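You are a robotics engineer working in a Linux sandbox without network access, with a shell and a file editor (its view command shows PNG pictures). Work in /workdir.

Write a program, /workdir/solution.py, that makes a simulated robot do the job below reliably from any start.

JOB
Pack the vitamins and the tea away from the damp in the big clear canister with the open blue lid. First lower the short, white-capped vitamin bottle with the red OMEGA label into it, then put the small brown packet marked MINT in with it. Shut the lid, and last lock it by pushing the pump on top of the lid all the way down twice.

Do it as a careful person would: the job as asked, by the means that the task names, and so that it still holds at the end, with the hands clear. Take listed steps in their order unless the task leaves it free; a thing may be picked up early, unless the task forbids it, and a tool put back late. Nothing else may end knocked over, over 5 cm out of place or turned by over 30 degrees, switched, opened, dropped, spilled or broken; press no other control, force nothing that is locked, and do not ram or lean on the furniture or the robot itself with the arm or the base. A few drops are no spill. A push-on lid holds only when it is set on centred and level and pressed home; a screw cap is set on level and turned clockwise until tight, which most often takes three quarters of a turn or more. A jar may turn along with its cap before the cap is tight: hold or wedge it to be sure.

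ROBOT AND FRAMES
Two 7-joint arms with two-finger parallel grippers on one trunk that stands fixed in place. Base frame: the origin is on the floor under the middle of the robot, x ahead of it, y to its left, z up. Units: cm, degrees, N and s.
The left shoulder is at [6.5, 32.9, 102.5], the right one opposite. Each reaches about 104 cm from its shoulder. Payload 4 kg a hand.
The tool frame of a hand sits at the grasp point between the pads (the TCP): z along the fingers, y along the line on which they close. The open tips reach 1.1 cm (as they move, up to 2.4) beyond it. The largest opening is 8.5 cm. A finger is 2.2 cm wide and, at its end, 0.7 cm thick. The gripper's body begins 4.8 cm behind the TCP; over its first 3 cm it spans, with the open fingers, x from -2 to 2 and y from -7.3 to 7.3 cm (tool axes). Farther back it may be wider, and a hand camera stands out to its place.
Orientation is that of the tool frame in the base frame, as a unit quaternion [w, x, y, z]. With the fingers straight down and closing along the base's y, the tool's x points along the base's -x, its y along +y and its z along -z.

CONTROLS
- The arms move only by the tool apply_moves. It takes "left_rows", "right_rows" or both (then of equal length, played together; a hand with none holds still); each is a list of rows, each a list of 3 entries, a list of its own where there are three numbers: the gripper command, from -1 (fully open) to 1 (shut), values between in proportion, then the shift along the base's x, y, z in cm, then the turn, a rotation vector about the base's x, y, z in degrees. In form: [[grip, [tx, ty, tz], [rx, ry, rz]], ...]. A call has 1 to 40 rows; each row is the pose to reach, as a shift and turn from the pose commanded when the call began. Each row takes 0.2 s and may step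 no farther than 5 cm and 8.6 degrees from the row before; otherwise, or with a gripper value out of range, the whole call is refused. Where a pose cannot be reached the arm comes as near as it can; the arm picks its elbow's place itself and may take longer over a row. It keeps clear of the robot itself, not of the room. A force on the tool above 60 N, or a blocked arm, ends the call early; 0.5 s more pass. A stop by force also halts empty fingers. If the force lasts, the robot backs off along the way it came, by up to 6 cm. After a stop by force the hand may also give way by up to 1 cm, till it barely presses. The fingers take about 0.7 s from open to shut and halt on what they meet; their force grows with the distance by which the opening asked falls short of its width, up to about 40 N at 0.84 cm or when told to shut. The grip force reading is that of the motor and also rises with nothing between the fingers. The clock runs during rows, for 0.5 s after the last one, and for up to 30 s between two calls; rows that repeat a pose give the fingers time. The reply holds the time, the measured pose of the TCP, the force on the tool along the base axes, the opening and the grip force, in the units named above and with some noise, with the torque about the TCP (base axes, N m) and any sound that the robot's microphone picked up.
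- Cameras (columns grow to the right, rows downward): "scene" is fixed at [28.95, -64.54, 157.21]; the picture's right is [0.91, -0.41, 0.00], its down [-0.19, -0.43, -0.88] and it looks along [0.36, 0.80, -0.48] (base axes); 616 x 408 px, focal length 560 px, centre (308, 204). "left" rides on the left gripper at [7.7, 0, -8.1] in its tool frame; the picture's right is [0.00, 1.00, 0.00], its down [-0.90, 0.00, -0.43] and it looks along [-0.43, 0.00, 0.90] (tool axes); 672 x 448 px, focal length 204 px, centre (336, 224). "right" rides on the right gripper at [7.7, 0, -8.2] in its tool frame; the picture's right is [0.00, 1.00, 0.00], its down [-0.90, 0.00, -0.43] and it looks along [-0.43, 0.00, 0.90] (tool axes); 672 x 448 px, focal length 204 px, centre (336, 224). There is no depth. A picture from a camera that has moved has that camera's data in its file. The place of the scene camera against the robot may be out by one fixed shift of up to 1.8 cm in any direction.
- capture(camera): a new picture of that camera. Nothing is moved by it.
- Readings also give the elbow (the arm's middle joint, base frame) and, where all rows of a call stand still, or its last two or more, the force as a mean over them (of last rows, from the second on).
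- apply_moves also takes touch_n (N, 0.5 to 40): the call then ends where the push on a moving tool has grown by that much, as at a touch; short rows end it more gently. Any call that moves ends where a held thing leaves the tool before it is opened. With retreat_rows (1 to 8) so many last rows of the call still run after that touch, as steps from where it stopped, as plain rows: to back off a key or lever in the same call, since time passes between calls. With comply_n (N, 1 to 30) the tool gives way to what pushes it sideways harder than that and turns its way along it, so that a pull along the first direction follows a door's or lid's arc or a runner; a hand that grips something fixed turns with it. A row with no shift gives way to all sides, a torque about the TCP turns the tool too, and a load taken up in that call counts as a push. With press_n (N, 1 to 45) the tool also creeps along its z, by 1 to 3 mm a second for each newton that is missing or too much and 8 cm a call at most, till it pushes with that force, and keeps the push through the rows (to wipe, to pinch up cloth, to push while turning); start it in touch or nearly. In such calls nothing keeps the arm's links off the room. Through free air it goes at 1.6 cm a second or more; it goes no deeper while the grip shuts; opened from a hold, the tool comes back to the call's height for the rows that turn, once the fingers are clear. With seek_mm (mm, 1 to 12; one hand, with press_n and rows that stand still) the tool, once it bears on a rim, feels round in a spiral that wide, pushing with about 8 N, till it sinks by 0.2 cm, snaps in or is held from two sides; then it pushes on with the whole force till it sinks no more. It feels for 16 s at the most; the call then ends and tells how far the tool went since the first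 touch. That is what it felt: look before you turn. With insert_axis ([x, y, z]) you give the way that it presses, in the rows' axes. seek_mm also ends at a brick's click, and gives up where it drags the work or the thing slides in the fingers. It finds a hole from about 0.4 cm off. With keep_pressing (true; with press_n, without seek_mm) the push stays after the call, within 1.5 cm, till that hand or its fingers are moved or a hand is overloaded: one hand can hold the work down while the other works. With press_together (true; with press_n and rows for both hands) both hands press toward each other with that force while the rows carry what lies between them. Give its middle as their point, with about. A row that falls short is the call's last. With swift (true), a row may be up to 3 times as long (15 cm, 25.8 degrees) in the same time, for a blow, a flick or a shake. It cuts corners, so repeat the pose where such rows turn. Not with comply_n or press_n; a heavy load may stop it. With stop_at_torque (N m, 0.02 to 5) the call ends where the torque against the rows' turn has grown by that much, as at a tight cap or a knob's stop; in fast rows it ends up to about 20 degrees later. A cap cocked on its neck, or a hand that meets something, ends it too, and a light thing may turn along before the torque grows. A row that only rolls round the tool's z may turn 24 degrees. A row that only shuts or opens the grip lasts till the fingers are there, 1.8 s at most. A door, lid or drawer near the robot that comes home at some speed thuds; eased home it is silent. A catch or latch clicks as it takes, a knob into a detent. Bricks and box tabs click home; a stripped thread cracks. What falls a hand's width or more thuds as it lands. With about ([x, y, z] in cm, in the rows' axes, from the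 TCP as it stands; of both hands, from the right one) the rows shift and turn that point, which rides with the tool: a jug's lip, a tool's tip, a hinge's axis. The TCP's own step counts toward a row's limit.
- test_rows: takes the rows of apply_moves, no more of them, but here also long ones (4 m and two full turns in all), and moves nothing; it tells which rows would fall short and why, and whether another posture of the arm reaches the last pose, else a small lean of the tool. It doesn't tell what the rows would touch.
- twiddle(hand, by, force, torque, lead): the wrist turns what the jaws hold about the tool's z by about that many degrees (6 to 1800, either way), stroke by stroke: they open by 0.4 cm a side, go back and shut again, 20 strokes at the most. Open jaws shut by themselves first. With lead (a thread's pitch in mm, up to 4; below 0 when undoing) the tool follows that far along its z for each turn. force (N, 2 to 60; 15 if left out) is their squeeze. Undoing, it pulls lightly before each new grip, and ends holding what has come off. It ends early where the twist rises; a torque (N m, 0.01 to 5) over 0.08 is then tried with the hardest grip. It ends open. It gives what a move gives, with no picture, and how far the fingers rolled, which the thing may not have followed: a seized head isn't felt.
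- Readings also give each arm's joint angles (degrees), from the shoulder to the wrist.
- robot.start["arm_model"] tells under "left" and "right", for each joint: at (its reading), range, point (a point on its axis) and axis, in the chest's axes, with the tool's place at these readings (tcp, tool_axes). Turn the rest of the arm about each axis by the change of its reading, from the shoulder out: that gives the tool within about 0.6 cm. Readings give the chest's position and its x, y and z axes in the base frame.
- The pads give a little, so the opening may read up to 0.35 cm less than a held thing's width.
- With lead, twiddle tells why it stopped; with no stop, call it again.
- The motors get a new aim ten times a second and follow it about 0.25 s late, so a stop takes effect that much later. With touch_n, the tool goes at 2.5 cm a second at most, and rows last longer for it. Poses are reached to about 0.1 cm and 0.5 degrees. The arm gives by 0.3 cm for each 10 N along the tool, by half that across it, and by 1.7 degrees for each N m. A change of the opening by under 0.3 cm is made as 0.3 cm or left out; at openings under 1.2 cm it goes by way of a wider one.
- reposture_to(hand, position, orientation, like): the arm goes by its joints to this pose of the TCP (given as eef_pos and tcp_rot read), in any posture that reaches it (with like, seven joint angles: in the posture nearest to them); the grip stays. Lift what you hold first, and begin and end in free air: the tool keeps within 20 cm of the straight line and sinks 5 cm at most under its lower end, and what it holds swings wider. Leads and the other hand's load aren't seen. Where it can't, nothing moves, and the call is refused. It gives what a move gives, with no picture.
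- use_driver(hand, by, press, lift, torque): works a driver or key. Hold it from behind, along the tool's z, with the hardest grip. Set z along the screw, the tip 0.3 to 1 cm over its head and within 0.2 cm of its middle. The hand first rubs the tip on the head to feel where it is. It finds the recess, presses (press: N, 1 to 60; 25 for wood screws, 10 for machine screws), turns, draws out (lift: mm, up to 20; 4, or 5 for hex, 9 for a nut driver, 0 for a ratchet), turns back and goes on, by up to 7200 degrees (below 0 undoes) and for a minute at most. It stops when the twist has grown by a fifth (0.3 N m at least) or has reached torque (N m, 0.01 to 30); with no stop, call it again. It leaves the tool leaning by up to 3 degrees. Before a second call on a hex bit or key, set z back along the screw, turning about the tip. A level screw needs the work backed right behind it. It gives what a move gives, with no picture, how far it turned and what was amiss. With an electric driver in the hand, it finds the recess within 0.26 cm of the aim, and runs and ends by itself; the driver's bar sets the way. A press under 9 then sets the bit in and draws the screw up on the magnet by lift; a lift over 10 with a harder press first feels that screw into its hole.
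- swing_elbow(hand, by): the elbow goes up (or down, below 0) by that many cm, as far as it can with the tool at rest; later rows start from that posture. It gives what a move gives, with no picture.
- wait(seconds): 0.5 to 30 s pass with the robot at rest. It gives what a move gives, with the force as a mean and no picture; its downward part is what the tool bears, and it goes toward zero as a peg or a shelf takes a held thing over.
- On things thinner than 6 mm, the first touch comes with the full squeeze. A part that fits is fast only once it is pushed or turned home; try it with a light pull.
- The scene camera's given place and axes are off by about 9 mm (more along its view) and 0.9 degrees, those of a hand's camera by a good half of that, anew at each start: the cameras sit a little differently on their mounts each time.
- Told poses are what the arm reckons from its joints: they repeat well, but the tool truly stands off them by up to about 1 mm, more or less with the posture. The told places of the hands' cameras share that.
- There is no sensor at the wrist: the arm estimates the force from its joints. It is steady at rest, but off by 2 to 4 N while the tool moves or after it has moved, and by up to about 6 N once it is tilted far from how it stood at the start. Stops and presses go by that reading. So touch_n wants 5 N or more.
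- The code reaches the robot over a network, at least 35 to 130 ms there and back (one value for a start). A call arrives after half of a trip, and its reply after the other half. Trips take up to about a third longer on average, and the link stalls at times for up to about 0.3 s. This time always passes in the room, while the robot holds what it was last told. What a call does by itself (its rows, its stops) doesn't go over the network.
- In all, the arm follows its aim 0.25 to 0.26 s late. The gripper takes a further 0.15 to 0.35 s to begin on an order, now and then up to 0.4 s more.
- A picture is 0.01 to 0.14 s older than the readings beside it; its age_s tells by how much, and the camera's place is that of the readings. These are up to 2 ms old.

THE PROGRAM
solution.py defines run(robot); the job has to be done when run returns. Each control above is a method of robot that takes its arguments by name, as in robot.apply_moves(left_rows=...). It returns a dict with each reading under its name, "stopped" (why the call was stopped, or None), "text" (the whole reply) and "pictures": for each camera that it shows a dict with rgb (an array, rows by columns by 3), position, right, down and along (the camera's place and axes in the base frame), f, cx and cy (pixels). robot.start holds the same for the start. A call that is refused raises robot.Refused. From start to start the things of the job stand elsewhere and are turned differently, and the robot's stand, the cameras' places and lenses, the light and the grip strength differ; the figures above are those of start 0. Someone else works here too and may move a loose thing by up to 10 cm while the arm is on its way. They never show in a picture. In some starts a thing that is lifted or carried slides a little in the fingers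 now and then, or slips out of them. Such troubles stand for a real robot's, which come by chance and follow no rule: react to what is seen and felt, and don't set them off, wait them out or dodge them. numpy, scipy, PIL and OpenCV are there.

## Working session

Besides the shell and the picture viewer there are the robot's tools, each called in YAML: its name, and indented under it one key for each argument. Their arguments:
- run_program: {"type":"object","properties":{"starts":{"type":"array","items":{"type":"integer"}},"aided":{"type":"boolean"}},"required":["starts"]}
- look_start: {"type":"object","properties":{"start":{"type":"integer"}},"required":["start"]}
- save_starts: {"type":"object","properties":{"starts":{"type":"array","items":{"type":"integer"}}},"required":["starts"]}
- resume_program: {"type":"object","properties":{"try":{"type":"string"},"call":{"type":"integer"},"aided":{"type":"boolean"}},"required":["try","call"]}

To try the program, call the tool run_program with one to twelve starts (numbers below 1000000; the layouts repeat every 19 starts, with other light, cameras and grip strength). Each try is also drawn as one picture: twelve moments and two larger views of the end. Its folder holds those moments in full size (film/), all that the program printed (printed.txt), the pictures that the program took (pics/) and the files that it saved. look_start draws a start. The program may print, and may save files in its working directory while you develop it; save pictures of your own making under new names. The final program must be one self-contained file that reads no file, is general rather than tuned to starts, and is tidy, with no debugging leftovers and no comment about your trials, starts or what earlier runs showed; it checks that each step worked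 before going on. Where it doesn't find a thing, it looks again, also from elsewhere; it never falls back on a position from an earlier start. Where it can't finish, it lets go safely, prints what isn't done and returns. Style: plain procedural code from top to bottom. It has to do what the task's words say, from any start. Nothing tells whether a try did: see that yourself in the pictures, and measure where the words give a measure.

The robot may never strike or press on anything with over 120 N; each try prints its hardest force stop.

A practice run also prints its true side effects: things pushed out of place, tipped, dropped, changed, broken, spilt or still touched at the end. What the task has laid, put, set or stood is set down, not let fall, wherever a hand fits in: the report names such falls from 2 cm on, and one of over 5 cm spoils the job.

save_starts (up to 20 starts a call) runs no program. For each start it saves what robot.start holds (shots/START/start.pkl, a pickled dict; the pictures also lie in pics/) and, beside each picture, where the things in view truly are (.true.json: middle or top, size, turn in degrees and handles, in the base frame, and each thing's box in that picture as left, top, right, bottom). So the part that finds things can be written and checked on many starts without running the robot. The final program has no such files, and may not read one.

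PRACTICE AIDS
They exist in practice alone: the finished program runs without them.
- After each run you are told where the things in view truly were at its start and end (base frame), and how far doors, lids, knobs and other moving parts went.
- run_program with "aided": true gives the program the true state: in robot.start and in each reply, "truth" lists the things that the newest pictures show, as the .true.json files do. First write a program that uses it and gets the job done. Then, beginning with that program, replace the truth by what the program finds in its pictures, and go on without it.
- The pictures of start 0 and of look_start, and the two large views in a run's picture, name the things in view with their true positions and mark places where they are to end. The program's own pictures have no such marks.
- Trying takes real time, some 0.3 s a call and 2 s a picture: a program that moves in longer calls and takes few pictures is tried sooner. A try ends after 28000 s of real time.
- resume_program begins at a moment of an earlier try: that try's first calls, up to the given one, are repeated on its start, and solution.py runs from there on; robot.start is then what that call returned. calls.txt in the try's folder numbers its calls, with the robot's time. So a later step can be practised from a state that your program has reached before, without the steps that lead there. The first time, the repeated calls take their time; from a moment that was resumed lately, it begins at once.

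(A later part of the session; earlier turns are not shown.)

View /workdir/runs/030_start129/film.png

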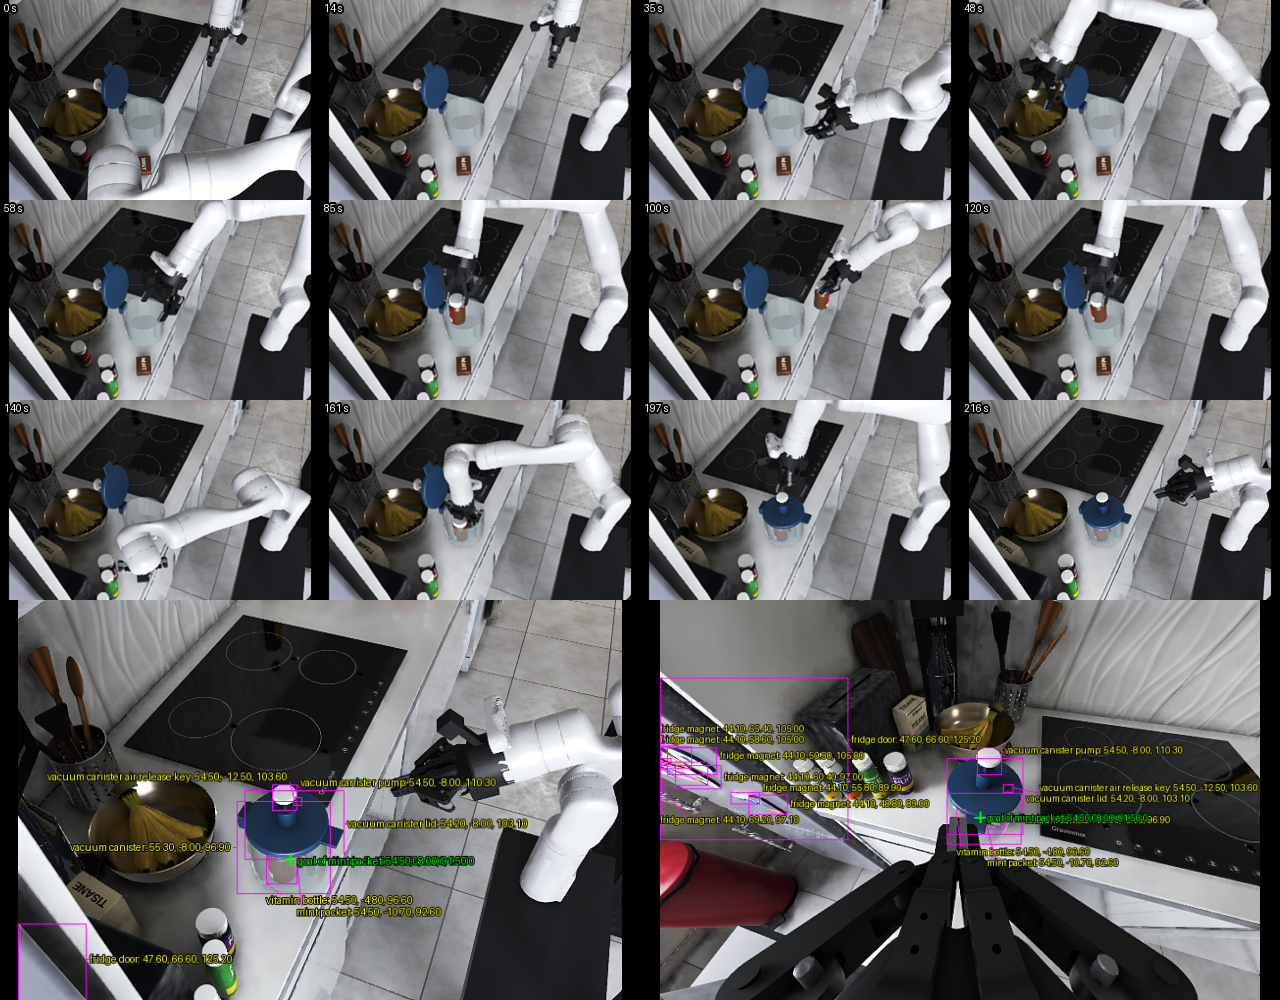

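```bash
cd /workdir; sed -n 1,520p solution.py
```

```text
"""Pack the OMEGA bottle and the MINT packet in the canister, shut its lid and pump twice.

The right arm does the work and its hand camera does the looking. Units are cm, degrees and N.
A pose is a pair (position, rotation matrix) in the base frame.
"""
import itertools

import cv2
import numpy as np
from scipy import ndimage
from scipy.optimize import least_squares
from scipy.spatial import KDTree
from scipy.spatial.transform import Rotation

# The robot.
UP = np.array([0.0, 0.0, 1.0])
SHOULDER = np.array([6.0, -33.0, 102.5])
UPPER_ARM, FOREARM, HAND_LENGTH = 42.0, 31.4, 31.0
CAMERA_IN_TOOL = np.array([7.7, 0.0, -8.15])
JOINT_SIGNS = np.array([1, 1, -1, 1, -1, 1, -1])
WIDE_OPEN = 8.5

# Where to look from: the camera's place, and the tool's yaw and tilt.
OVERVIEWS = [((32, -9, 131), 15, 60), ((30, -22, 132), -15, 60), ((28, -4, 134), 40, 55)]
ROUND_CANISTER = [((-18, -6, 36), 30, 50), ((-10, -8, 33), 10, 35), ((-4, -3, 33), 70, 35),
                  ((-6, 8, 35), 50, 30), ((-16, 8, 36), 0, 50), ((-10, 17, 37), -15, 42)]
OVER_THING = [((-9, 4, 35), 10, 35), ((-1, 2, 35), 30, 35), ((0, -6, 36), 55, 35)]

# The things. The canister's frame stands under its middle, with x toward the hinge.
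INNER_RADIUS, OUTER_RADIUS, FLOOR, RIM = 7.1, 7.5, 0.5, 11.0
HINGE = np.array([8.4, 0.0, 12.0])
LID_RADIUS, LID_MIDDLE, TAB_END, LID_OPEN = 7.4, 8.35, 18.35, 100.0
LID_PROFILE = [(7.1, -0.93), (7.37, -0.6), (7.37, 0.35), (7.2, 0.55)]
TAB_BOX = (-TAB_END, -1.93, -0.64), (-15, 1.93, 0.1)
HINGE_BOX = (7.6, -1.93, 8.45), (9.0, 1.93, 11.6)
PUMP_TOP, PUMP_STROKE = 19.8, 2.5
BOTTLE_RADIUS, BOTTLE_HEIGHT, CAP_RADIUS = 2.6, 10.5, 2.4
BOTTLE_PARTS = [(2.5, 1.7, 7.4), (2.37, 8.55, 10.4), (2.5, 0.1, 1.7)]  # label, cap, foot: radius, from, to
PACKET_SIZE = np.array([6.0, 5.0, 2.45])
SIZES = {'bottle': np.array([2 * BOTTLE_RADIUS, 2 * BOTTLE_RADIUS, BOTTLE_HEIGHT]), 'packet': PACKET_SIZE}
CELL = 0.3  # the grid of the map of all else that stands on the counter


# ---------------------------------------------------------------- geometry

def unit(v):
    return v / np.maximum(np.linalg.norm(v, axis=-1, keepdims=True), 1e-9)


def dot(a, b):
    return (a * b).sum(-1)


def turn(axis, angle):
    return Rotation.from_euler(axis, angle, degrees=True).as_matrix()


def heading(yaw):
    return np.array([np.cos(np.radians(yaw)), np.sin(np.radians(yaw)), 0.0])


def bearing(v):
    return np.degrees(np.arctan2(v[1], v[0]))


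def tool_frame(yaw, tilt, lean=0.0):
    """Fingers swung up from straight down toward yaw, camera on top, then leant sideways."""
    return turn('z', yaw) @ turn('x', lean) @ turn('y', -tilt) @ np.diag([1.0, -1.0, -1.0])


def placed(pose, points):
    return points @ pose[1].T + pose[0]


def local(pose, points):
    return (points - pose[0]) @ pose[1]


def shifted(pose, by):
    return pose[0] + by, pose[1]


def ring(radius, z, count=24):
    a = np.arange(count) * 2 * np.pi / count
    return np.column_stack([radius * np.cos(a), radius * np.sin(a), np.full(count, z)])


def corners(low, high):
    return np.array(list(itertools.product(*zip(low, high))), float)


def along_line(points, spacing):
    points = np.array(points, float)
    return np.vstack([np.linspace(a, b, 2 + int(np.linalg.norm(b - a) / spacing))
                      for a, b in zip(points, points[1:])])


def box_edges(low, high, spacing):
    pairs = itertools.combinations(corners(low, high), 2)
    return np.vstack([along_line([a, b], spacing) for a, b in pairs if (a != b).sum() == 1])


def swing_of(direction):
    """The shortest turn that takes straight down to a direction."""
    axis = np.cross(-UP, direction)
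    return unit(axis) * np.arctan2(np.linalg.norm(axis), -direction[2])


def between(start, goal, step, step_turn):
    """Poses from start to goal. The hand spins the way round that avoids the wrist's end stop."""
    swings = [swing_of(pose[1][:, 2]) for pose in (start, goal)]
    spins = [(bearing(Rotation.from_rotvec(-swing).apply(pose[1][:, 0])) + 160) % 360 - 160
             for swing, pose in zip(swings, (start, goal))]
    angle = np.hypot(np.degrees(np.linalg.norm(swings[1] - swings[0])), spins[1] - spins[0])
    count = max(1, int(np.ceil(max(np.linalg.norm(goal[0] - start[0]) / step, angle / step_turn))))
    share = np.arange(1, count + 1)[:, None] / count
    frames = (Rotation.from_rotvec(swings[0] + share * (swings[1] - swings[0]))
              * Rotation.from_rotvec(np.radians(spins[0] + share * (spins[1] - spins[0])) * UP))
    return list(zip(start[0] + share * (goal[0] - start[0]), frames.as_matrix() * [1, -1, -1]))


def through(poses, step, step_turn):
    return [pose for a, b in zip(poses, poses[1:]) for pose in between(a, b, step, step_turn)]


def stands_upright(pose):
    return pose[1][2, 2] > 0.8


def within_walls(canister, point):
    return np.linalg.norm((point - canister[0])[:2]) < INNER_RADIUS


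def lid_pose(canister, opening):
    """The lid's frame: origin on the hinge, the tab toward -x, the pump toward +z."""
    return placed(canister, HINGE), canister[1] @ turn('y', opening)


# ---------------------------------------------------------------- pictures

def take_picture(job):
    """A new view from the hand camera, its colours balanced and sorted into blue, white and red-brown."""
    shot = job['robot'].capture(camera='right')['pictures']['right']
    rgb = cv2.GaussianBlur(np.asarray(shot['rgb'], np.float32), (0, 0), 0.7)
    if job['balance'] is None:
        level = rgb.min(axis=2)
        low, high = np.percentile(level, (55, 85))
        job['balance'] = np.median(rgb[(level >= low) & (level <= high)], axis=0)
    colour = rgb / job['balance']
    r, g, b = np.moveaxis(np.log(colour + 0.06), -1, 0)
    redness = r - g - 2 * np.maximum(b - g, 0) - 0.6 * np.maximum(g - b - 0.8 * (r - g), 0)
    view = {'colour': colour, 'rgb': np.asarray(shot['rgb'], np.uint8),
            'red': np.clip((redness - 0.12) / 0.2, 0, 1),
            'blue': np.clip((np.minimum(b - r, 2.5 * (g - r)) - 0.15) / 0.25, 0, 1),
            'white': np.clip((colour.min(axis=2) / (colour.max(axis=2) + 0.05) - 0.62) / 0.15, 0, 1),
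            'told': (np.array(shot['position'], float),
                     np.column_stack([shot['right'], shot['down'], shot['along']])),
            'focal': shot['f'], 'centre': np.array([shot['cx'], shot['cy']]) - 0.5}
    view['pose'] = true_camera(view['told'], job['mount'])
    view['free'] = np.ones(rgb.shape[:2], np.uint8)
    hand = hand_points(opening_now(job))
    hand = hand[(hand[:, 2] > -8.4) & (hand[:, 0] < 3)]
    for part in (hand[:, 1] > 1.2, hand[:, 1] < -1.2, hand[:, 2] < -4.7):
        pixels = project(view, placed(tool_pose(job), hand[part]))
        cv2.fillConvexPoly(view['free'], cv2.convexHull(pixels.astype(np.int32)), 0)
    view['free'] = cv2.erode(view['free'], np.ones((9, 9) if job['mount'].any() else (31, 31), np.uint8))
    return view


def true_camera(told, mount):
    """The camera's pose once its small shift and turn on the mount are allowed for."""
    return placed(told, mount[:3]), told[1] @ Rotation.from_rotvec(mount[3:], degrees=True).as_matrix()


def project(view, points):
    seen = local(view['pose'], points)
    return view['centre'] + view['focal'] * seen[..., :2] / np.maximum(seen[..., 2:], 0.5)


def pixels_per_cm(view, point):
    return view['focal'] / max(local(view['pose'], point)[2], 3.0)


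def sample(image, pixels):
    """The image's values at these pixels; zero outside it."""
    flat = np.reshape(pixels, (len(pixels), -1, 2)).astype(np.float32)
    values = cv2.remap(image, flat, None, cv2.INTER_LINEAR)
    return values.reshape(np.shape(pixels)[:-1] + image.shape[2:])


def from_above(view, image, corner, height, size, scale):
    """The image as it falls on a level square, scale pixels to the cm; columns go along x."""
    plane = np.column_stack([(1 / scale, 0, 0), (0, 1 / scale, 0), np.r_[corner, height] - view['pose'][0]])
    lens = np.array([[view['focal'], 0, view['centre'][0]], [0, view['focal'], view['centre'][1]], [0, 0, 1]])
    return cv2.warpPerspective(image, lens @ view['pose'][1].T @ plane, (size, size),
                               flags=cv2.INTER_LINEAR | cv2.WARP_INVERSE_MAP)


def calibrate_camera(job, views):
    """Find how the camera sits on its mount from spots seen in several views. Tell if that worked."""
    sift = cv2.SIFT_create(contrastThreshold=0.02, enable_precise_upscale=True)
    spots = []
    for view in views:
        grey = cv2.cvtColor(view['rgb'], cv2.COLOR_RGB2GRAY) / (1.3 * job['balance'].mean())
        keys, traits = sift.detectAndCompute(np.uint8(255 * np.minimum(grey, 1) ** 0.7), view['free'])
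        small = [k for k, key in enumerate(keys) if key.size < 8]
        if len(small) > 20:
            rays = (np.array([keys[k].pt for k in small]) - view['centre']) / view['focal']
            spots.append((view['told'], np.c_[rays, np.ones(len(small))],
                          np.sqrt(traits[small] / traits[small].sum(1, keepdims=True))))
    pairs = []
    for (told_a, rays_a, traits_a), (told_b, rays_b, traits_b) in itertools.combinations(spots, 2):
        apart = np.sqrt(np.maximum(2 - 2 * traits_a @ traits_b.T, 0))
        nearest, two = apart.argmin(1), np.partition(apart, 1, axis=1)
        sure = (two[:, 0] < 0.8 * two[:, 1]) & (apart.argmin(0)[nearest] == np.arange(len(apart)))
        if np.linalg.norm(told_a[0] - told_b[0]) > 3:
            pairs.append((told_a, rays_a[sure], told_b, rays_b[nearest[sure]]))

    def misses(mount):
        """By how many pixels each pair of rays misses meeting."""
        out = [0.3 * mount]
        for told_a, rays_a, told_b, rays_b in pairs:
            (eye_a, axes_a), (eye_b, axes_b) = true_camera(told_a, mount), true_camera(told_b, mount)
            line_a = np.cross(rays_b @ axes_b.T, eye_b - eye_a) @ axes_a
            line_b = np.cross(rays_a @ axes_a.T, eye_b - eye_a) @ axes_b
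            slope = np.linalg.norm(np.c_[line_a[:, :2], line_b[:, :2]], axis=1)
            out.append(views[0]['focal'] * dot(line_a, rays_a) / slope)
        return np.concatenate(out)

    mount = np.zeros(6)
    for scale in (3.0, 1.0, 0.3):
        mount = least_squares(misses, mount, loss='cauchy', f_scale=scale).x
    if (abs(misses(mount)) < 0.7).sum() < 150:
        return False
    job['mount'] = mount
    for view in views:
        view['pose'] = true_camera(view['told'], mount)
    return True


# ---------------------------------------------------------------- outlines

def shape_of(name, pose, opening=None):
    """A thing as a list of convex solids, each given by its corners. The first bears its colour."""
    if name == 'packet':
        return [placed(pose, corners(0.05 - PACKET_SIZE / 2, PACKET_SIZE / 2 - 0.05))]
    if name == 'bottle':
        return [placed(pose, np.vstack([ring(radius, z - BOTTLE_HEIGHT / 2, 32) for z in ends]))
                for radius, *ends in BOTTLE_PARTS]
    lid = lid_pose(pose, opening)
    return [placed(lid, np.vstack([ring(*level, 48) for level in LID_PROFILE]) - (LID_MIDDLE, 0, 0)),
            placed(lid, corners(*TAB_BOX)), placed(pose, corners(*HINGE_BOX))]


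def outline(view, solids):
    """Marks along the outline in a view: for each its solid, two corners, the share between, the normal."""
    firsts = np.cumsum([0] + [len(solid) for solid in solids])
    pixels = project(view, np.vstack(solids)).astype(np.float32)
    hulls = [first + cv2.convexHull(pixels[first:last], returnPoints=False)[:, 0]
             for first, last in zip(firsts, firsts[1:])]
    spacing = max(0.35 * pixels_per_cm(view, solids[0].mean(0)), 2.0)
    depth = local(view['pose'], np.vstack(solids))[:, 2]
    marks = []
    for part, a in enumerate(hulls):
        b = np.roll(a, -1)
        sides = pixels[b] - pixels[a]
        ends = np.r_[0, np.cumsum(np.linalg.norm(sides, axis=1))]
        at = np.arange(0.5, min(ends[-1] / spacing, 300)) * max(spacing, ends[-1] / 300)
        side = np.minimum(np.searchsorted(ends, at) - 1, len(a) - 1)
        share = (at - ends[side]) / np.maximum(ends[side + 1] - ends[side], 1e-6)
        spot = pixels[a[side]] + share[:, None] * sides[side]
        shown = (depth[a[side]] > 2) & (depth[b[side]] > 2)
        if shown.any():
            shown &= sample(view['free'], spot) > 0
        for other in hulls[:part] + hulls[part + 1:]:
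            shown &= np.array([cv2.pointPolygonTest(pixels[other], p, True) < -1 for p in spot.tolist()], bool)
        marks.append(np.column_stack([np.full(len(at), part), a[side], b[side], share, spot,
                                      unit(sides[side, ::-1] * (1, -1))])[shown])
    marks = np.vstack(marks)
    part, a, b = marks[:, :3].T.astype(int)
    return {'part': part, 'a': a, 'b': b, 'share': marks[:, 3:4], 'spot': marks[:, 4:6], 'normal': marks[:, 6:]}


def find_edges(view, marks, layer, reach):
    """How many pixels outward of each mark the nearest clear edge lies, and whether there is one."""
    steps = np.arange(-np.ceil(reach) - 1.5, np.ceil(reach) + 1.6, 0.5)
    lines = marks['spot'][:, None] + steps[:, None] * marks['normal'][:, None]
    values = sample(view[layer], lines)
    drop = values[:, :-4] - values[:, 4:]
    slope = np.linalg.norm(drop, axis=2) if layer == 'colour' else drop
    slope = slope * (sample(view['free'], lines[:, :-4]) & sample(view['free'], lines[:, 4:]))
    least = 0.1 * (values.mean(axis=(1, 2)) + 0.2) if layer == 'colour' else np.full(len(lines), 0.25)
    left, middle, right, offsets = slope[:, :-2], slope[:, 1:-1], slope[:, 2:], steps[3:-3]
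    peaks = (middle >= left) & (middle > right) & (middle > least[:, None])
    best = (peaks * np.sqrt(abs(middle)) * np.exp(-(offsets / reach) ** 2)).argmax(1)
    left, middle, right, found = (a[np.arange(len(best)), best] for a in (left, middle, right, peaks))
    return offsets[best] + 0.25 * (left - right) / np.minimum(left + right - 2 * middle, -1e-6) * found, found


def fit_outline(views, solids_at, spread, stages):
    """Fit a shape's parameters, which start at zero, to the edges in the views.

    Each stage names the picture layer to search and how far, in cm. Gives the parameters and, for
    each view, the share of the outline that then lies on an edge (nan where too little is in sight).
    """
    change = np.zeros(len(spread))
    for layer, reach in stages:
        solids, matches = solids_at(change), []
        for view in views:
            marks, scale = outline(view, solids), pixels_per_cm(view, solids[0].mean(0))
            if len(marks['spot']) >= 8:
                offsets, found = find_edges(view, marks, layer, max(reach * scale, 2.0))
                marks['edge'] = marks['spot'] + offsets[:, None] * marks['normal']
                matches.append((view, {key: value[found] for key, value in marks.items()}, 0.3 + 0.2 * reach * scale))

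        def misses(change):
            points = np.vstack(solids_at(change))
            out = []
            for view, marks, noise in matches:
                a, b = project(view, points[marks['a']]), project(view, points[marks['b']])
                out.append(dot(a + marks['share'] * (b - a) - marks['edge'], marks['normal']) / noise)
            out = np.concatenate(out + [np.zeros(1)])
            return np.r_[np.sign(out) * np.sqrt(np.log1p(out ** 2)), change / spread]

        change = least_squares(misses, change, x_scale=spread, ftol=1e-4, max_nfev=12).x
    solids, support = solids_at(change), []
    for view in views:
        marks = outline(view, solids)
        if len(marks['spot']) < 15:
            support.append(np.nan)
            continue
        near = 0.8 + 0.06 * pixels_per_cm(view, solids[0].mean(0))
        offsets, found = find_edges(view, marks, 'colour', 2 * near)
        support.append(np.mean(found & (abs(offsets) < near)))
    return change, np.array(support)


def nudged(pose, change):
    """A pose shifted by change[:3] and turned about the vertical by change[3]."""
    return pose[0] + change[:3], turn('z', change[3]) @ pose[1]


# ---------------------------------------------------------------- finding things

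def typical(support):
    """The mean support over the views that show the thing; zero if none does."""
    shown = support[~np.isnan(support)]
    return shown.mean() if len(shown) else 0.0


def fit_canister(views, pose, opening, spread, stages):
    """The canister's pose and its lid's opening that best match the views, and the support."""
    change, support = fit_outline(views, lambda c: shape_of('canister', nudged(pose, c), opening + c[4]),
                                  np.array(spread), stages)
    return nudged(pose, change), opening + change[4], support


def find_canister(view, openings):
    """The canister's rough pose and its lid's opening from the big blue disc in one view, or None."""
    blue = ndimage.binary_fill_holes(view['blue'] * view['free'] > 0.5).astype(np.uint8)
    inside = cv2.distanceTransform(blue, cv2.DIST_L2, 3)
    if inside.max() < 10:
        return None
    kernel = cv2.getStructuringElement(cv2.MORPH_ELLIPSE, (int(1.2 * inside.max()) | 1,) * 2)
    borders = cv2.findContours(cv2.morphologyEx(blue, cv2.MORPH_OPEN, kernel), cv2.RETR_EXTERNAL,
                               cv2.CHAIN_APPROX_NONE)[0]
    border = (max(borders, key=cv2.contourArea)[:, 0] - view['centre']) / view['focal']
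    rays = unit(np.c_[border, np.ones(len(border))]) @ view['pose'][1].T
    middle = view['pose'][0] + unit(rays.mean(0)) * LID_RADIUS / np.sin(np.arccos((rays @ rays.T).min()) / 2)
    best, best_support = None, 0.65
    for yaw, opening in itertools.product(range(-60, 61, 30), openings):
        pose = np.zeros(3), turn('z', yaw)
        pose = shifted(pose, middle - placed(lid_pose(pose, opening), np.array([-LID_MIDDLE, 0, 0])))
        pose, _, support = fit_canister([view], pose, opening, (3, 3, 3, 20, 0.5),
                                        [('blue', 2.5), ('blue', 1.5), ('blue', 0.7), ('colour', 0.4)])
        if typical(support) > best_support:
            best, best_support = (pose, opening), typical(support)
    return best


def red_spots(views, centre):
    """Places just over the counter that look red or brown from all sides, the clearest first."""
    corner, size, scale = centre[:2] - 50, 200, 2
    red, seen = (sum(from_above(view, layer(view), corner, centre[2] + 2.4, size, scale) for view in views)
                 for layer in (lambda view: view['red'] * view['free'], lambda view: np.float32(view['free'])))
    share = ndimage.grey_closing(red / np.maximum(seen, 0.6 * len(views)), 2 * scale + 1)
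    share = ndimage.gaussian_filter(share, 1.2 * scale) - ndimage.gaussian_filter(share, 4 * scale)
    rows, columns = np.nonzero((share == ndimage.maximum_filter(share, 4 * scale + 1)) & (share > 0.12))
    order = np.argsort(-share[rows, columns])[:6]
    return [np.r_[corner + np.array([columns[k], rows[k]]) / scale, centre[2]] for k in order]


def resting_poses(name):
    """The ways a thing can rest on the counter, as (height of its middle, rotation), the usual first."""
    if name == 'bottle':
        return [[(BOTTLE_HEIGHT / 2, np.eye(3))],
                [(BOTTLE_RADIUS, turn('z', yaw) @ turn('y', 90)) for yaw in range(0, 360, 20)]]
    flat, *on_edge = ([(height / 2, turn('z', yaw) @ tipped) for yaw in range(0, 180, 15)]
                      for height, tipped in zip(PACKET_SIZE[::-1], (np.eye(3), turn('x', 90), turn('y', 90))))
    return [flat, sum(on_edge, [])]


def colour_match(views, name, pose, shifts):
    """For each shift of a pose, how well the thing is red inside its outline only, with a white cap if any."""
    solids, middle = shape_of(name, pose), pose[0]
    sums, counts = np.zeros((2, len(shifts))), np.zeros(2)
    for view in views:
        marks = outline(view, solids)
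        if len(marks['spot']) < 8:
            continue
        spots = marks['spot'] + (project(view, middle + shifts) - project(view, middle))[:, None]
        out = 0.45 * pixels_per_cm(view, middle) * marks['normal']
        red = sample(view['red'], spots - out) - sample(view['red'], spots + out)
        for part, values in enumerate((red, sample(view['white'], spots - out))):
            sums[part] += values[:, marks['part'] == part].sum(1) * 0.45 / np.linalg.norm(out[0])
            counts[part] += (marks['part'] == part).sum() * 0.45 / np.linalg.norm(out[0])
    red, white = sums / np.maximum(counts, 1)[:, None]
    return red * white if name == 'bottle' else red


def fit_thing(views, name, pose, reach):
    """A resting thing's pose that best matches the views, and the support in each."""
    stages = [('colour', reach), ('colour', reach / 2), ('colour', 0.15)]
    change, support = fit_outline(views, lambda c: shape_of(name, nudged(pose, c)),
                                  np.array([1, 1, 0.03, 15]), stages)
    return nudged(pose, change), support


def find_thing(job, views, name):
    """The pose of the bottle or of the packet, on the counter or on the canister's floor, or None."""
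    other = job['packet' if name == 'bottle' else 'bottle']
    spots = [spot + FLOOR * UP * within_walls(job['canister'], spot) for spot in red_spots(views, job['canister'][0])
             if name == 'bottle' or other is None or np.linalg.norm((spot - other[0])[:2]) > 3.5]
    shifts = np.array(list(itertools.product(np.arange(-3, 3.1, 0.5), np.arange(-3, 3.1, 0.5), [0])))
    best, best_support = None, 0.62
    for restings in resting_poses(name):
        guesses = []
        for spot in spots:
            matches = np.array([colour_match(views, name, (spot + height * UP, axes), shifts)
                                for height, axes in restings])
            guesses += [(spot + restings[k][0] * UP + shifts[matches[k].argmax()], restings[k][1])
                        for k in np.argsort(-matches.max(1))[:3] if matches[k].max() > 0.25]
        for guess in guesses:
            pose, support = fit_thing(views, name, guess, 0.7)
            if typical(support) > best_support and colour_match(views, name, pose, np.zeros((1, 3)))[0] > 0.27:
                best, best_support = pose, typical(support)
        if best_support > 0.72:
            break
    return best


def clutter_points(views, corner, size):
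    """Points on the edges of whatever stands on a square of the counter.

    The views are laid on one level after another; an edge belongs to the level where they agree on it.
    """
    scale, enough, found = 5, int(1.5 * len(views)), []
    greys = [np.log(view['colour'].mean(axis=2) + 0.17) for view in views]
    details = [grey - cv2.GaussianBlur(grey, (0, 0), 3) for grey in greys]
    frees = [cv2.erode(view['free'], np.ones((11, 11), np.uint8), borderValue=0) for view in views]

    def nearby(image):
        return cv2.blur(image, (7, 7))

    for height in corner[2] + np.arange(-0.8, 24, 0.4):
        layers = []
        for view, detail, free in zip(views, details, frees):
            flat, shown = (from_above(view, image, corner[:2], height, size * scale, scale)
                           for image in (detail, free))
            mean = nearby(flat)
            layers.append((flat, mean, shown / np.sqrt(abs(nearby(flat * flat) - mean * mean) + 1e-4)))
        alike = [(nearby(a * b) - mean_a * mean_b) * weight_a * weight_b
                 for (a, mean_a, weight_a), (b, mean_b, weight_b) in itertools.combinations(layers, 2)]
        score = np.partition(alike, -enough, axis=0)[-enough:].mean(0)
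        slope = np.hypot(*(sum(cv2.Sobel(flat, -1, *way) * (weight > 0) for flat, _, weight in layers)
                           for way in ((1, 0), (0, 1))))
        sharp = slope > 0.45 * cv2.dilate(slope, np.ones((9, 9)))
        rows, columns = np.nonzero(score > 0.6)
        found.append(np.column_stack([corner[0] + columns / scale, corner[1] + rows / scale,
                                      np.full(len(rows), height), score[rows, columns], sharp[rows, columns]]))
    found = np.vstack(found)
    points, score, sharp, votes = found[:, :3], found[:, 3], found[:, 4] > 0, 0
    for view, free in zip(views, frees):
        columns, rows = np.clip(np.round(project(view, points)), 0, np.array(free.T.shape) - 1).astype(int).T
        best = np.zeros(free.shape)
        np.maximum.at(best, (rows, columns), score)
        votes += free[rows, columns] * (score > cv2.dilate(best, np.ones((2, 2)))[rows, columns] - 0.015)
    return points[(votes >= 5) & (score > 0.67) & sharp]


def map_clutter(job, views):
    """Note, for a grid of places around the job's things, how far each is from any other thing."""
    things = np.array([job[name][0] for name in ('canister', 'bottle', 'packet') if job[name]])
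    size = int(np.ptp(things[:, :2], axis=0).max()) + 30
    corner = np.r_[(things.min(0) + things.max(0))[:2] / 2 - size / 2, job['canister'][0][2]]
    points = clutter_points(views, corner, size)
    points = points[(points[:, 2] > corner[2] + 4.5) & (distance_to_things(job, points) > 1.0)]
    points = points[KDTree(points).query_ball_point(points, 1.2, return_length=True) >= 14]
    cells = np.round((points - corner) / CELL).astype(int)
    heights = np.zeros((int(size / CELL) + 2,) * 2, np.uint8)
    np.maximum.at(heights, tuple(cells[:, :2].T), cells[:, 2] + 1)
    disc = cv2.getStructuringElement(cv2.MORPH_ELLIPSE, (17, 17))
    heights = cv2.morphologyEx(heights, cv2.MORPH_CLOSE, disc)
    # The near edge of a plain top hardly shows, so it is taken to be nearly as high as the far one.
    heights = np.minimum(cv2.dilate(heights, disc), heights + 7) * (heights > 0)
    empty = np.pad(np.arange(heights.max() + 20) >= heights[..., None], 20, constant_values=True)
    outside, inside = (ndimage.distance_transform_edt(space, CELL) for space in (empty, ~empty))
    job['clutter'] = corner - 20 * CELL, np.float32(outside - np.maximum(inside - CELL, 0))


# ---------------------------------------------------------------- room for the hand

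def fingertip(width):
    """How far the fingertips reach beyond the grasp point at an opening."""
    return np.interp(width, [0, 2.5, 5, 6.5, 8.5], [2.4, 2.35, 2.0, 1.7, 1.1])


def hand_points(width):
    """Points on the edges of the gripper, its camera and the wrist, in the tool frame."""
    half, tip = width / 2, fingertip(width)
```

```bash
cd /workdir; sed -n 520,960p solution.py
```

```text
    half, tip = width / 2, fingertip(width)
    knuckle = (1.35, np.interp(width, [0, 2.5, 5, 8.5], [6.1, 6.5, 6.85, 6.9]), -6.0 - 0.32 * width)
    quarter = np.vstack([
        along_line([(0, half + 0.7, tip), (1.1, half + 0.7, tip), (1.1, half, tip), (0, half, tip)], 1),
        along_line([(1.1, half + 0.7, tip), (1.1, half + 1.35, tip - 1.9),
                    (1.35, half + 3.1, tip - 4.5), knuckle, (1.95, 3.75, -9.5)], 0.7),
        along_line([(1.1, half, tip), (1.1, half, tip - 3.75), (1.95, half + 1.3, tip - 4.2),
                    (1.95, 1.3, -7.7)], 1),
        along_line([(1.9, 0, -4.8), (1.9, 2, -4.8), (1.9, 4.2, -8)], 1.5)])
    return np.vstack([quarter * (x, y, 1) for x in (1, -1) for y in (1, -1)]
                     + [ring(3.75, z, 16) for z in (-8.5, -10.5, -13)]
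                     + [ring(4.8, z, 10) for z in (-16, -20, -25, -31)]
                     + [box_edges((-5.5, -1.8, -11.4), (-3.6, 1.8, -8), 2.5),
                        box_edges((6.2, -1.3, -11), (9.8, 1.3, -7.7), 2.7),
                        box_edges((3.5, -4.5, -17), (8, 4.5, -13.5), 4.6)])


def bottle_points():
    """The bottle's outline about its middle."""
    return np.vstack([ring(BOTTLE_RADIUS, z - BOTTLE_HEIGHT / 2, 16)
                      for z in np.linspace(0, BOTTLE_HEIGHT, 6)])


def packet_points():
    return box_edges(-PACKET_SIZE / 2, PACKET_SIZE / 2, 1.0)


def gap(*overshoots):
    """Distance to a solid, from how far a point lies outside each of its square-set bounds."""
    outside = np.sqrt(sum(np.maximum(o, 0) ** 2 for o in overshoots))
    return outside + np.minimum(np.max(overshoots, axis=0), 0)


def distance_to_things(job, world, ignore=None):
    """How far points in the base frame are from the counter and from the things of the job."""
    x, y, z = np.moveaxis(local(job['canister'], world), -1, 0)
    gaps = [z + 0.7, gap(abs(np.hypot(x, y) - (INNER_RADIUS + OUTER_RADIUS) / 2) - 0.2, z - RIM),
            gap(abs(x - HINGE[0]) - 1.0, abs(y) - 2, abs(z - RIM + 0.5) - 2.2)]
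    x, y, z = np.moveaxis(local(lid_pose(job['canister'], job['opening']), world), -1, 0)
    out = np.hypot(x + LID_MIDDLE, y)
    gaps += [gap(out - LID_RADIUS, abs(z) - 0.9), gap(out - 2, abs(z - 4) - 4),
             gap(abs(x + TAB_END / 2) - TAB_END / 2, abs(y) - 2, abs(z) - 0.6)]
    if job['bottle'] and ignore != 'bottle':
        x, y, z = np.moveaxis(local(job['bottle'], world), -1, 0)
        radius = np.where(z > 3, CAP_RADIUS - 0.1, BOTTLE_RADIUS)
        gaps.append(gap(np.hypot(x, y) - radius, abs(z) - BOTTLE_HEIGHT / 2))
    if job['packet'] and ignore != 'packet':
        gaps.append(gap(*np.moveaxis(abs(local(job['packet'], world)) - PACKET_SIZE / 2, -1, 0)))
    return np.min(gaps, axis=0)


def clearance(job, poses, points, ignore=None):
    """For each tool pose, the least distance from these tool points to what stands about."""
    world = np.array([placed(pose, points) for pose in poses], np.float32)
    gaps = distance_to_things(job, world, ignore)
    if job['clutter']:
        corner, distances = job['clutter']
        cells = np.moveaxis(world - corner, -1, 0) / CELL
        gaps = np.minimum(gaps, job['leeway'] + ndimage.map_coordinates(distances, cells, order=1, mode='nearest'))
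    return gaps.min(axis=1)


def elbow_up_joints(poses):
    """The arm's joint angles for each pose, with the elbow straight up."""
    frames = np.array([pose[1] for pose in poses])
    reach = np.array([pose[0] for pose in poses]) - HAND_LENGTH * frames[:, :, 2] - SHOULDER
    stretch = np.linalg.norm(reach, axis=1)
    elbow = np.arccos(np.clip((stretch ** 2 - UPPER_ARM ** 2 - FOREARM ** 2) / (2 * UPPER_ARM * FOREARM), -1, 1))
    pan = np.arctan2(reach[:, 1], reach[:, 0])
    lean = np.arccos(reach[:, 2] / stretch) - np.arctan2(FOREARM * np.sin(elbow), UPPER_ARM + FOREARM * np.cos(elbow))
    forearm = Rotation.from_euler('ZY', np.c_[pan, lean + elbow])
    wrist = (forearm.inv() * Rotation.from_matrix(frames * [-1, -1, 1])).as_euler('ZYZ')
    return np.degrees(np.c_[pan, lean, 0 * pan, elbow, wrist]) * JOINT_SIGNS


def poses_at(joints):
    """The tool's pose for each row of joint angles."""
    angles = np.radians(joints) * JOINT_SIGNS
    upper = Rotation.from_euler('ZY', angles[:, :2])
    fore = upper * Rotation.from_euler('ZY', angles[:, 2:4])
    hand = fore * Rotation.from_euler('ZYZ', angles[:, 4:])
    spots = SHOULDER + upper.apply(UPPER_ARM * UP) + fore.apply(FOREARM * UP) + hand.apply(HAND_LENGTH * UP)
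    return list(zip(spots, hand.as_matrix() * [-1, -1, 1]))


def reachable(poses):
    """Whether the arm, elbow up, takes each pose with elbow and wrist clear of their stops and not straight."""
    elbow, twist, bend, roll = elbow_up_joints(poses)[:, 3:].T
    return (elbow > 20) & (elbow < 138) & (bend > 14) & (bend < 108) & (abs(twist) < 135) & (abs(roll) < 148)


def plain_route(job, start, goal, points, ignore):
    """A short and roomy way to the goal in a few straight legs, as a list of poses, or None."""
    at_start, at_goal = clearance(job, [start, goal], points, ignore)
    least = min(0.3, at_start, max(at_goal, 0.0)) - 0.05

    def length(a, b):
        return np.linalg.norm(a[0] - b[0])

    def cost(*way):
        poses = through(way, 2.0, 10.0)
        if not all(fits or length(pose, start) < 3 for pose, fits in zip(poses, reachable(poses))):
            return np.inf
        rooms = clearance(job, poses, points, ignore)
        if rooms.min() < least:
            return np.inf
        return sum(map(length, way, way[1:])) + 12 * (np.maximum(2.0 - rooms, 0) ** 2).sum()

    best, best_cost = [goal], cost(start, goal)
    if best_cost < length(start, goal) + 6:
        return best
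    asides = [np.zeros(3)] + [rise * UP for rise in (3, 7, 12, 18)]
    asides += [rise * UP + out * heading(yaw) for yaw in range(90, 301, 30)
               for out, rise in ((4, 3), (4, 8), (8, 3), (8, 12), (14, 7))]
    exits = [(cost(start, pose), pose) for pose in (shifted(start, a) for a in asides)]
    entries = [(cost(pose, goal), pose) for pose in (shifted(goal, a) for a in asides)]
    pairs = sorted(((c + d, a, b) for c, a in exits for d, b in entries if c + d < np.inf),
                   key=lambda pair: pair[0] + length(*pair[1:]))
    hub = (job['canister'][0] + (-14, -6, 33), tool_frame(20, 30))
    for ends, a, b in pairs[:120] + pairs[120::25]:
        for middle in ([a, b], [a, hub, b]):
            if ends + sum(map(length, middle, middle[1:])) < best_cost - 2:
                total = ends + cost(*middle)
                if total < best_cost:
                    best, best_cost = middle + [goal], total
    return best if best_cost < np.inf else None


def edge_out(job, pose, points, ignore):
    """Small steps up from a tight spot, each the best of many for room, rise and reach."""
    least = min(0.3, clearance(job, [pose], points, ignore)[0]) - 0.05
    scatter = np.random.default_rng(0).normal(size=(120, 6))
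    shifts, turns = 0.6 * scatter[:, :3] + 0.8 * UP, Rotation.from_rotvec(2.5 * scatter[:, 3:], degrees=True)
    way = [pose]
    for _ in range(8):
        steps = list(zip(way[-1][0] + shifts, turns.as_matrix() @ way[-1][1]))
        rooms = clearance(job, steps, points, ignore)
        fits = reachable(steps) & (rooms >= least)
        merits = np.minimum(rooms, 2) + shifts[:, 2] + np.minimum(elbow_up_joints(steps)[:, 3], 40) / 8
        if fits.any():
            way.append(steps[np.where(fits, merits, -np.inf).argmax()])
    return way


def plan_route(job, start, goal, points, ignore=None):
    """A way to the goal that edges out of a tight start or into a tight goal if need be, or None."""
    way = plain_route(job, start, goal, points, ignore)
    if way is None:
        way_out, way_in = (edge_out(job, pose, points, ignore) for pose in (start, goal))
        way = plain_route(job, way_out[-1], way_in[-1], points, ignore)
        return way and way_out[1:] + way + way_in[-2::-1]
    return way


# ---------------------------------------------------------------- choosing grips

def make_grip(name, thing, pose, width, spread):
    """A grip on a thing: where the tool stands and how the thing then lies in the tool frame."""
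    return {'name': name, 'pose': pose, 'width': width, 'spread': spread,
            'held': (local(pose, thing[0]), pose[1].T @ thing[1])}


def rank_grips(job, grips):
    """Give each grip its best way in and the room on that way. Drop those that have none."""
    usable = []
    hands = {spread: hand_points(spread) for spread in {grip['spread'] for grip in grips}}
    for grip in itertools.compress(grips, reachable([grip['pose'] for grip in grips])):
        pose, hand = grip['pose'], hands[grip['spread']]
        room = clearance(job, [pose], hand, grip['name'])[0]
        if room < 0.25:
            continue
        ways_in = []
        for back in (-pose[1][:, 2], unit(pose[1] @ (1, 0, -1))):
            poses = [shifted(pose, back * d) for d in (1.5, 3, 4.5, 6.5)]
            if back[2] > 0.3 and reachable(poses).all():
                ways_in.append((min(room, clearance(job, poses, hand, grip['name']).min()), poses[-1]))
        if ways_in:
            grip['room'], grip['before'] = max(ways_in, key=lambda way: round(way[0], 1))
            if grip['room'] >= 0.25:
                usable.append(grip)
    return usable


def cap_grips(job):
    """Grips on the top of the standing bottle, with the tool slanted from the robot's side."""
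    top = job['bottle'][0] + UP * (BOTTLE_HEIGHT / 2 - 1.1)
    grips = []
    for yaw, tilt in itertools.product(range(-40, 131, 5), range(10, 56, 5)):
        frame = tool_frame(yaw, tilt)
        pose = top - np.interp(tilt, (10, 25), (0.9, 0.4)) * frame[:, 2], frame
        grip = make_grip('bottle', job['bottle'], pose, 2 * CAP_RADIUS, 6.0)
        grips.append({**grip, 'placing': standing_up, 'kind': tilt,
                      'cost': abs(tilt - 35) / 40 + abs(yaw - 45) / 150 + 0.5 * (tilt < 25)})
    return grips


def lying_grips(job):
    """Grips anywhere along the lying bottle, rolled to either side or askew; the pads then turn it."""
    middle, axes = job['bottle']
    grips = []
    for sign, offset, skew in itertools.product((1, -1), np.linspace(-3.6, 2.4, 6), (0, 15, -15, 30, -30)):
        pinched, yaw = middle + sign * offset * axes[:, 2], bearing(sign * axes[:, 2]) + skew
        turned = pinched - offset * heading(yaw), turn('z', skew) @ axes
        if skew and clearance(job, [turned], bottle_points(), 'bottle')[0] < 0:
            continue
        spread = 2 * BOTTLE_RADIUS + 1.0 + abs(skew) / 14
        for tilt, lean in itertools.product(range(0, 51, 10), range(-24, 25, 8)):
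            frame, roll = tool_frame(yaw, tilt, lean), np.radians(abs(lean))
            deepest = min(1.8, (BOTTLE_RADIUS - 0.3 - (spread / 2 + 0.7) * np.sin(roll)) / np.cos(roll))
            tip = (pinched + heading(yaw) * tilt / 90
                   + tool_frame(yaw, 0, lean)[:, 2] * (deepest - 1.1 * np.sin(np.radians(tilt))))
            pose = tip - fingertip(2 * BOTTLE_RADIUS) * frame[:, 2], frame
            if deepest > 0.7:
                grips.append({**make_grip('bottle', turned, pose, 2 * BOTTLE_RADIUS, spread),
                              'placing': laying_bottle, 'kind': (tilt, offset),
                              'cost': abs(lean) / 40 + abs(skew) / 50 + abs(offset) / 10 + tilt / 100})
    return grips


def packet_grips(job):
    """Grips across two opposite sides of the packet, on whichever face it rests."""
    middle, axes = job['packet']
    upward = int(np.argmax(abs(axes[2])))
    height = PACKET_SIZE[upward]
    grips = []
    sides = itertools.permutations({0, 1, 2} - {upward})
    for (lengthwise, across), skew in itertools.product(sides, range(-20, 21, 10)):
        width, slack = PACKET_SIZE[across], max(PACKET_SIZE[lengthwise] / 2 - 1.5, 0)
        turned = middle, turn('z', skew) @ axes
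        for sign, tilt, offset, lean in itertools.product((1, -1), range(0, 51, 10), (-1, 0, 1), (0, 9, -9)):
            yaw = bearing(sign * turned[1][:, lengthwise])
            upright, frame = tool_frame(yaw, tilt), tool_frame(yaw, tilt, lean)
            lowest = 0.5 + 1.1 * np.sin(np.radians(tilt)) + (width / 2 + 1) * np.sin(np.radians(abs(lean)))
            if lowest > height - 0.7:
                continue
            tip = (middle + heading(yaw) * (offset * slack + tilt / 90)
                   + UP * (max(height - 1.7, lowest) - height / 2))
            square = tip - fingertip(width) * upright[:, 2], upright
            grip = make_grip('packet', turned, square, width, width + 1.2 + abs(skew) / 16)
            grips.append({**grip, 'pose': (tip - fingertip(width) * frame[:, 2], frame), 'placing': laying_packet,
                          'kind': (across, tilt, offset, abs(lean)),
                          'cost': abs(lean) / 15 + abs(tilt - 20) / 100 + abs(skew) / 7})
    return grips


def load_points(grip):
    return placed(grip['held'], bottle_points() if grip['name'] == 'bottle' else packet_points())


def way_down(job, grip, pose):
    """Poses from above the rim straight down to a pose, slanted at the top if reach demands it."""
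    lowest = local(job['canister'], placed(pose, load_points(grip)))[:, 2].min()
    rises = [RIM + 2.0 - lowest, 7.0, 4.5, 3.0, 1.5, 0.0]
    outward = heading(bearing(pose[0] - SHOULDER) - 90)
    for slant in (0, 6, 12):
        poses = [(pose[0] + UP * rise, Rotation.from_rotvec(
            outward * np.radians(slant) * np.clip(rise / 5 - 0.8, 0, 1)).as_matrix() @ pose[1]) for rise in rises]
        if reachable(poses).all():
            return poses
    return None


def best_way_down(job, grip, choices):
    """Of (pose, cost) choices for letting go, the one that best trades cost against room."""
    points = np.vstack([hand_points(grip['width'] + 0.5), load_points(grip)])
    poses, costs = zip(*choices)
    rooms = clearance(job, poses, points, grip['name'])
    merits = np.where(reachable(poses), 4 * np.minimum(rooms, 0.45) - costs, -np.inf)
    best = None
    for k in np.argsort(-merits)[:20]:
        if rooms[k] < 0.1 or merits[k] == -np.inf or (best and merits[k] <= best['merit']):
            continue
        way = way_down(job, grip, poses[k])
        room = clearance(job, way, points, grip['name']).min() if way else 0
        merit = 4 * min(room, 0.45) - costs[k]
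        if room >= 0.1 and (best is None or merit > best['merit']):
            best = {'way': way, 'room': room, 'merit': merit}
    return best


def standing_up(job, grip):
    """Stand the bottle near the wall on the robot's left, which leaves the middle for the packet."""
    middle, axes = grip['held']
    axis = axes[:, 2] * -np.sign(axes[2, 2])
    tilt = np.degrees(np.arctan2(axis[0], -axis[2]))
    hinge = bearing(job['canister'][1][:, 0])
    choices = []
    for yaw, skew, out in itertools.product(range(60, 131, 10), (-10, 0, 10), (4.1, 3.9, 3.7, 3.5, 3.3)):
        frame = tool_frame(hinge + yaw, tilt)
        spot = job['canister'][0] + out * heading(hinge + yaw + skew) + UP * (FLOOR + BOTTLE_HEIGHT / 2)
        choices.append(((spot - frame @ middle, frame), 1.5 * (4.1 - out) + abs(yaw + skew - 95) / 60))
    return best_way_down(job, grip, choices)


def laying_bottle(job, grip):
    """Set down a bottle that is held sideways, at a slant from which it settles flat on the floor."""
    middle, axes = grip['held']
    hinge = bearing(job['canister'][1][:, 0])
    choices = []
    for yaw, tilt in itertools.product((-120, -90, -60, 60, 90, 120), range(-24, 25, 6)):
        frame = tool_frame(hinge + yaw, tilt)
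        slope = abs(frame[2] @ axes[:, 2])
        touching = FLOOR + BOTTLE_HEIGHT / 2 * slope + BOTTLE_RADIUS * np.sqrt(1 - slope ** 2)
        for ahead, fall in itertools.product(np.arange(-1.5, 1.6, 0.3), (0, 1) if slope < 0.55 else ()):
            spot = job['canister'][0] + heading(hinge + yaw) * ahead + UP * (touching + fall)
            choices.append(((spot - frame @ middle, frame), slope + 0.4 * fall))
    return best_way_down(job, grip, choices) if choices else None


def laying_packet(job, grip):
    """Lay the packet beside the bottle, as low as there is room for, the hand upright in the mouth."""
    centre, (bottle, axes) = job['canister'][0], job['bottle']
    aside = centre - bottle
    if not stands_upright(job['bottle']):
        across = np.cross(UP, axes[:, 2])
        aside = np.copysign(1, across @ aside) * across
    away = bearing(aside)
    choices = []
    for yaw, tilt in itertools.product((-15, 0, 15, 165, 180, 195), (-6, 0, 6)):
        frame = tool_frame(away + yaw, tilt)
        touching = FLOOR - (load_points(grip) @ frame[2]).min()
        settled = FLOOR + PACKET_SIZE[2] / 2 - frame[2] @ grip['held'][0]
        for ahead, height in itertools.product((-0.3, 0, 0.3, 0.6, 1.0, 1.5, 2.1),
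                                               {max(touching, settled + fall) for fall in (0.5, 1.6, 3, 4.2, 5.6)}):
            spot = centre + heading(away) * ahead + heading(away + yaw) * np.sin(np.radians(tilt)) * (RIM - height)
            fall = height - settled
            choices.append(((spot + UP * height, frame), 0.1 * (height - touching) + (fall > 1.8) + (fall > 4.5)))
    return best_way_down(job, grip, choices)


def choose_grip(job, name):
    """The grip with the best mix of room at the pick-up and room in the canister, or None."""
    if name == 'packet':
        grips = packet_grips(job)
    else:
        grips = cap_grips(job) if stands_upright(job[name]) else lying_grips(job)
    grips = rank_grips(job, grips)
    for grip in grips:
        grip['merit'] = 1.2 * np.sqrt(min(grip['room'], 2.0)) - grip['cost']
    best_of_kind = {}
    for grip in sorted(grips, key=lambda grip: -grip['merit']):
        best_of_kind.setdefault(grip['kind'], grip)
    best, best_merit = None, -np.inf
    for grip in list(best_of_kind.values())[:14]:
        down = grip['placing'](job, grip) if grip['merit'] + 1.8 > best_merit else None
        if down and grip['merit'] + down['merit'] > best_merit:
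            best, best_merit = grip, grip['merit'] + down['merit']
    return best


def slides_out(job):
    """Shifts along the counter after which there is room to grip the packet, the best first."""
    middle, axes = job['packet']
    upper_half = packet_points()[packet_points() @ axes[2] > 0]
    slides = []
    for far, yaw in itertools.product((3, 5, 7, 9), range(60, 271, 15)):
        pull = far * heading(yaw)
        way = [(middle + share * pull, axes) for share in np.linspace(0.2, 1, 5)]
        on_counter = way[-1][0][0] > job['canister'][0][0] - 3  # about as far from its edge as the canister
        if on_counter and clearance(job, way, upper_half, 'packet').min() > 0.3:
            after = {**job, 'packet': way[-1]}
            rooms = [grip['room'] - grip['cost'] / 2 for grip in rank_grips(after, packet_grips(after))]
            slides += [(min(max(rooms), 1.5) - far / 20, pull)] if rooms else []
    return [pull for _, pull in sorted(slides, key=lambda slide: -slide[0])]


def fingertips_on_packet(job, pull):
    """The roomiest way to set the shut fingertips on the packet and draw it along, or None."""
    middle, axes = job['packet']
    spot = middle + UP * (abs(axes[2]) @ PACKET_SIZE) / 2
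    hand, tips = hand_points(0), corners((-1.1, -0.7, fingertip(0)), (1.1, 0.7, fingertip(0)))
    poses = []
    for yaw, tilt, roll in itertools.product(range(-45, 106, 15), range(10, 61, 10), range(-90, 91, 30)):
        frame = tool_frame(yaw, tilt) @ turn('z', roll)
        lowest = tips[tips @ frame[2] < (tips @ frame[2]).min() + 0.01].mean(0)
        poses.append((spot + 0.8 * unit(pull) - frame @ lowest, frame))
    rooms = np.where(reachable(poses), clearance(job, poses, hand, 'packet'), -1)
    best, best_room = None, 0.4
    for k in np.argsort(-rooms)[:40]:
        back = 5 * unit(0.5 * UP - poses[k][1][:, 2])
        way = [shifted(poses[k], by) for by in (back, 0, pull, pull + back)]
        steps = through(way, 1.5, 10)
        room = min(rooms[k], clearance(job, steps, hand, 'packet').min())
        if room > best_room and reachable(steps).all():
            best, best_room = way, room
    return best


# ---------------------------------------------------------------- moving

def tool_pose(job):
    w, x, y, z = job['reading']['right_tcp_rot']
    return np.array(job['reading']['right_eef_pos'], float), Rotation.from_quat([x, y, z, w]).as_matrix()


def opening_now(job):
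    return job['reading']['right_width']


def play(job, poses, **options):
    """Run the tool through poses, one to a row. Tell how it ended: done, lost, touch or short."""
    grip = float(np.clip(1 - 2 * job['width'] / WIDE_OPEN, -1, 1))
    while poses:
        here, frame = tool_pose(job)
        turns = Rotation.from_matrix([pose[1] @ frame.T for pose in poses[:40]]).as_rotvec(degrees=True)
        count = max(1, int(np.cumprod(np.linalg.norm(turns, axis=1) < 165).sum()))
        rows = [[grip, (pose[0] - here).tolist(), by.tolist()] for pose, by in zip(poses[:count], turns)]
        job['reading'] = job['robot'].apply_moves(right_rows=rows, **options)
        stopped = job['reading']['stopped']
        if job['grip'] and ('left the tool' in (stopped or '') or opening_now(job) < job['grip']['width'] - 1.1):
            job['grip'] = None
            return 'lost'
        if stopped:
            return 'touch'
        if 'out of reach' in job['reading']['text']:
            return 'short'
        poses = poses[count:]
    return 'done'


def move(job, way, step=3.0, step_turn=7.0, settle=1, **options):
    return play(job, through([tool_pose(job)] + way, step, step_turn) + way[-1:] * settle, **options)


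def set_fingers(job, width):
    job['width'] = width
    return play(job, [tool_pose(job)] * 3)


def raise_elbow(job):
    """The elbow drifts sideways as the hand moves; bring it back up when it has gone far."""
    here, frame = tool_pose(job)
    ahead = unit(here - HAND_LENGTH * frame[:, 2] - SHOULDER)
    above = unit(UP - ahead * ahead[2])
    out = np.array(job['reading']['right_elbow']) - SHOULDER
    out -= ahead * (out @ ahead)
    if unit(out) @ above < np.cos(np.radians(25)):
        rise = np.linalg.norm(out) * above[2] - out[2]
        job['reading'] = job['robot'].swing_elbow(hand='right', by=float(rise))
```

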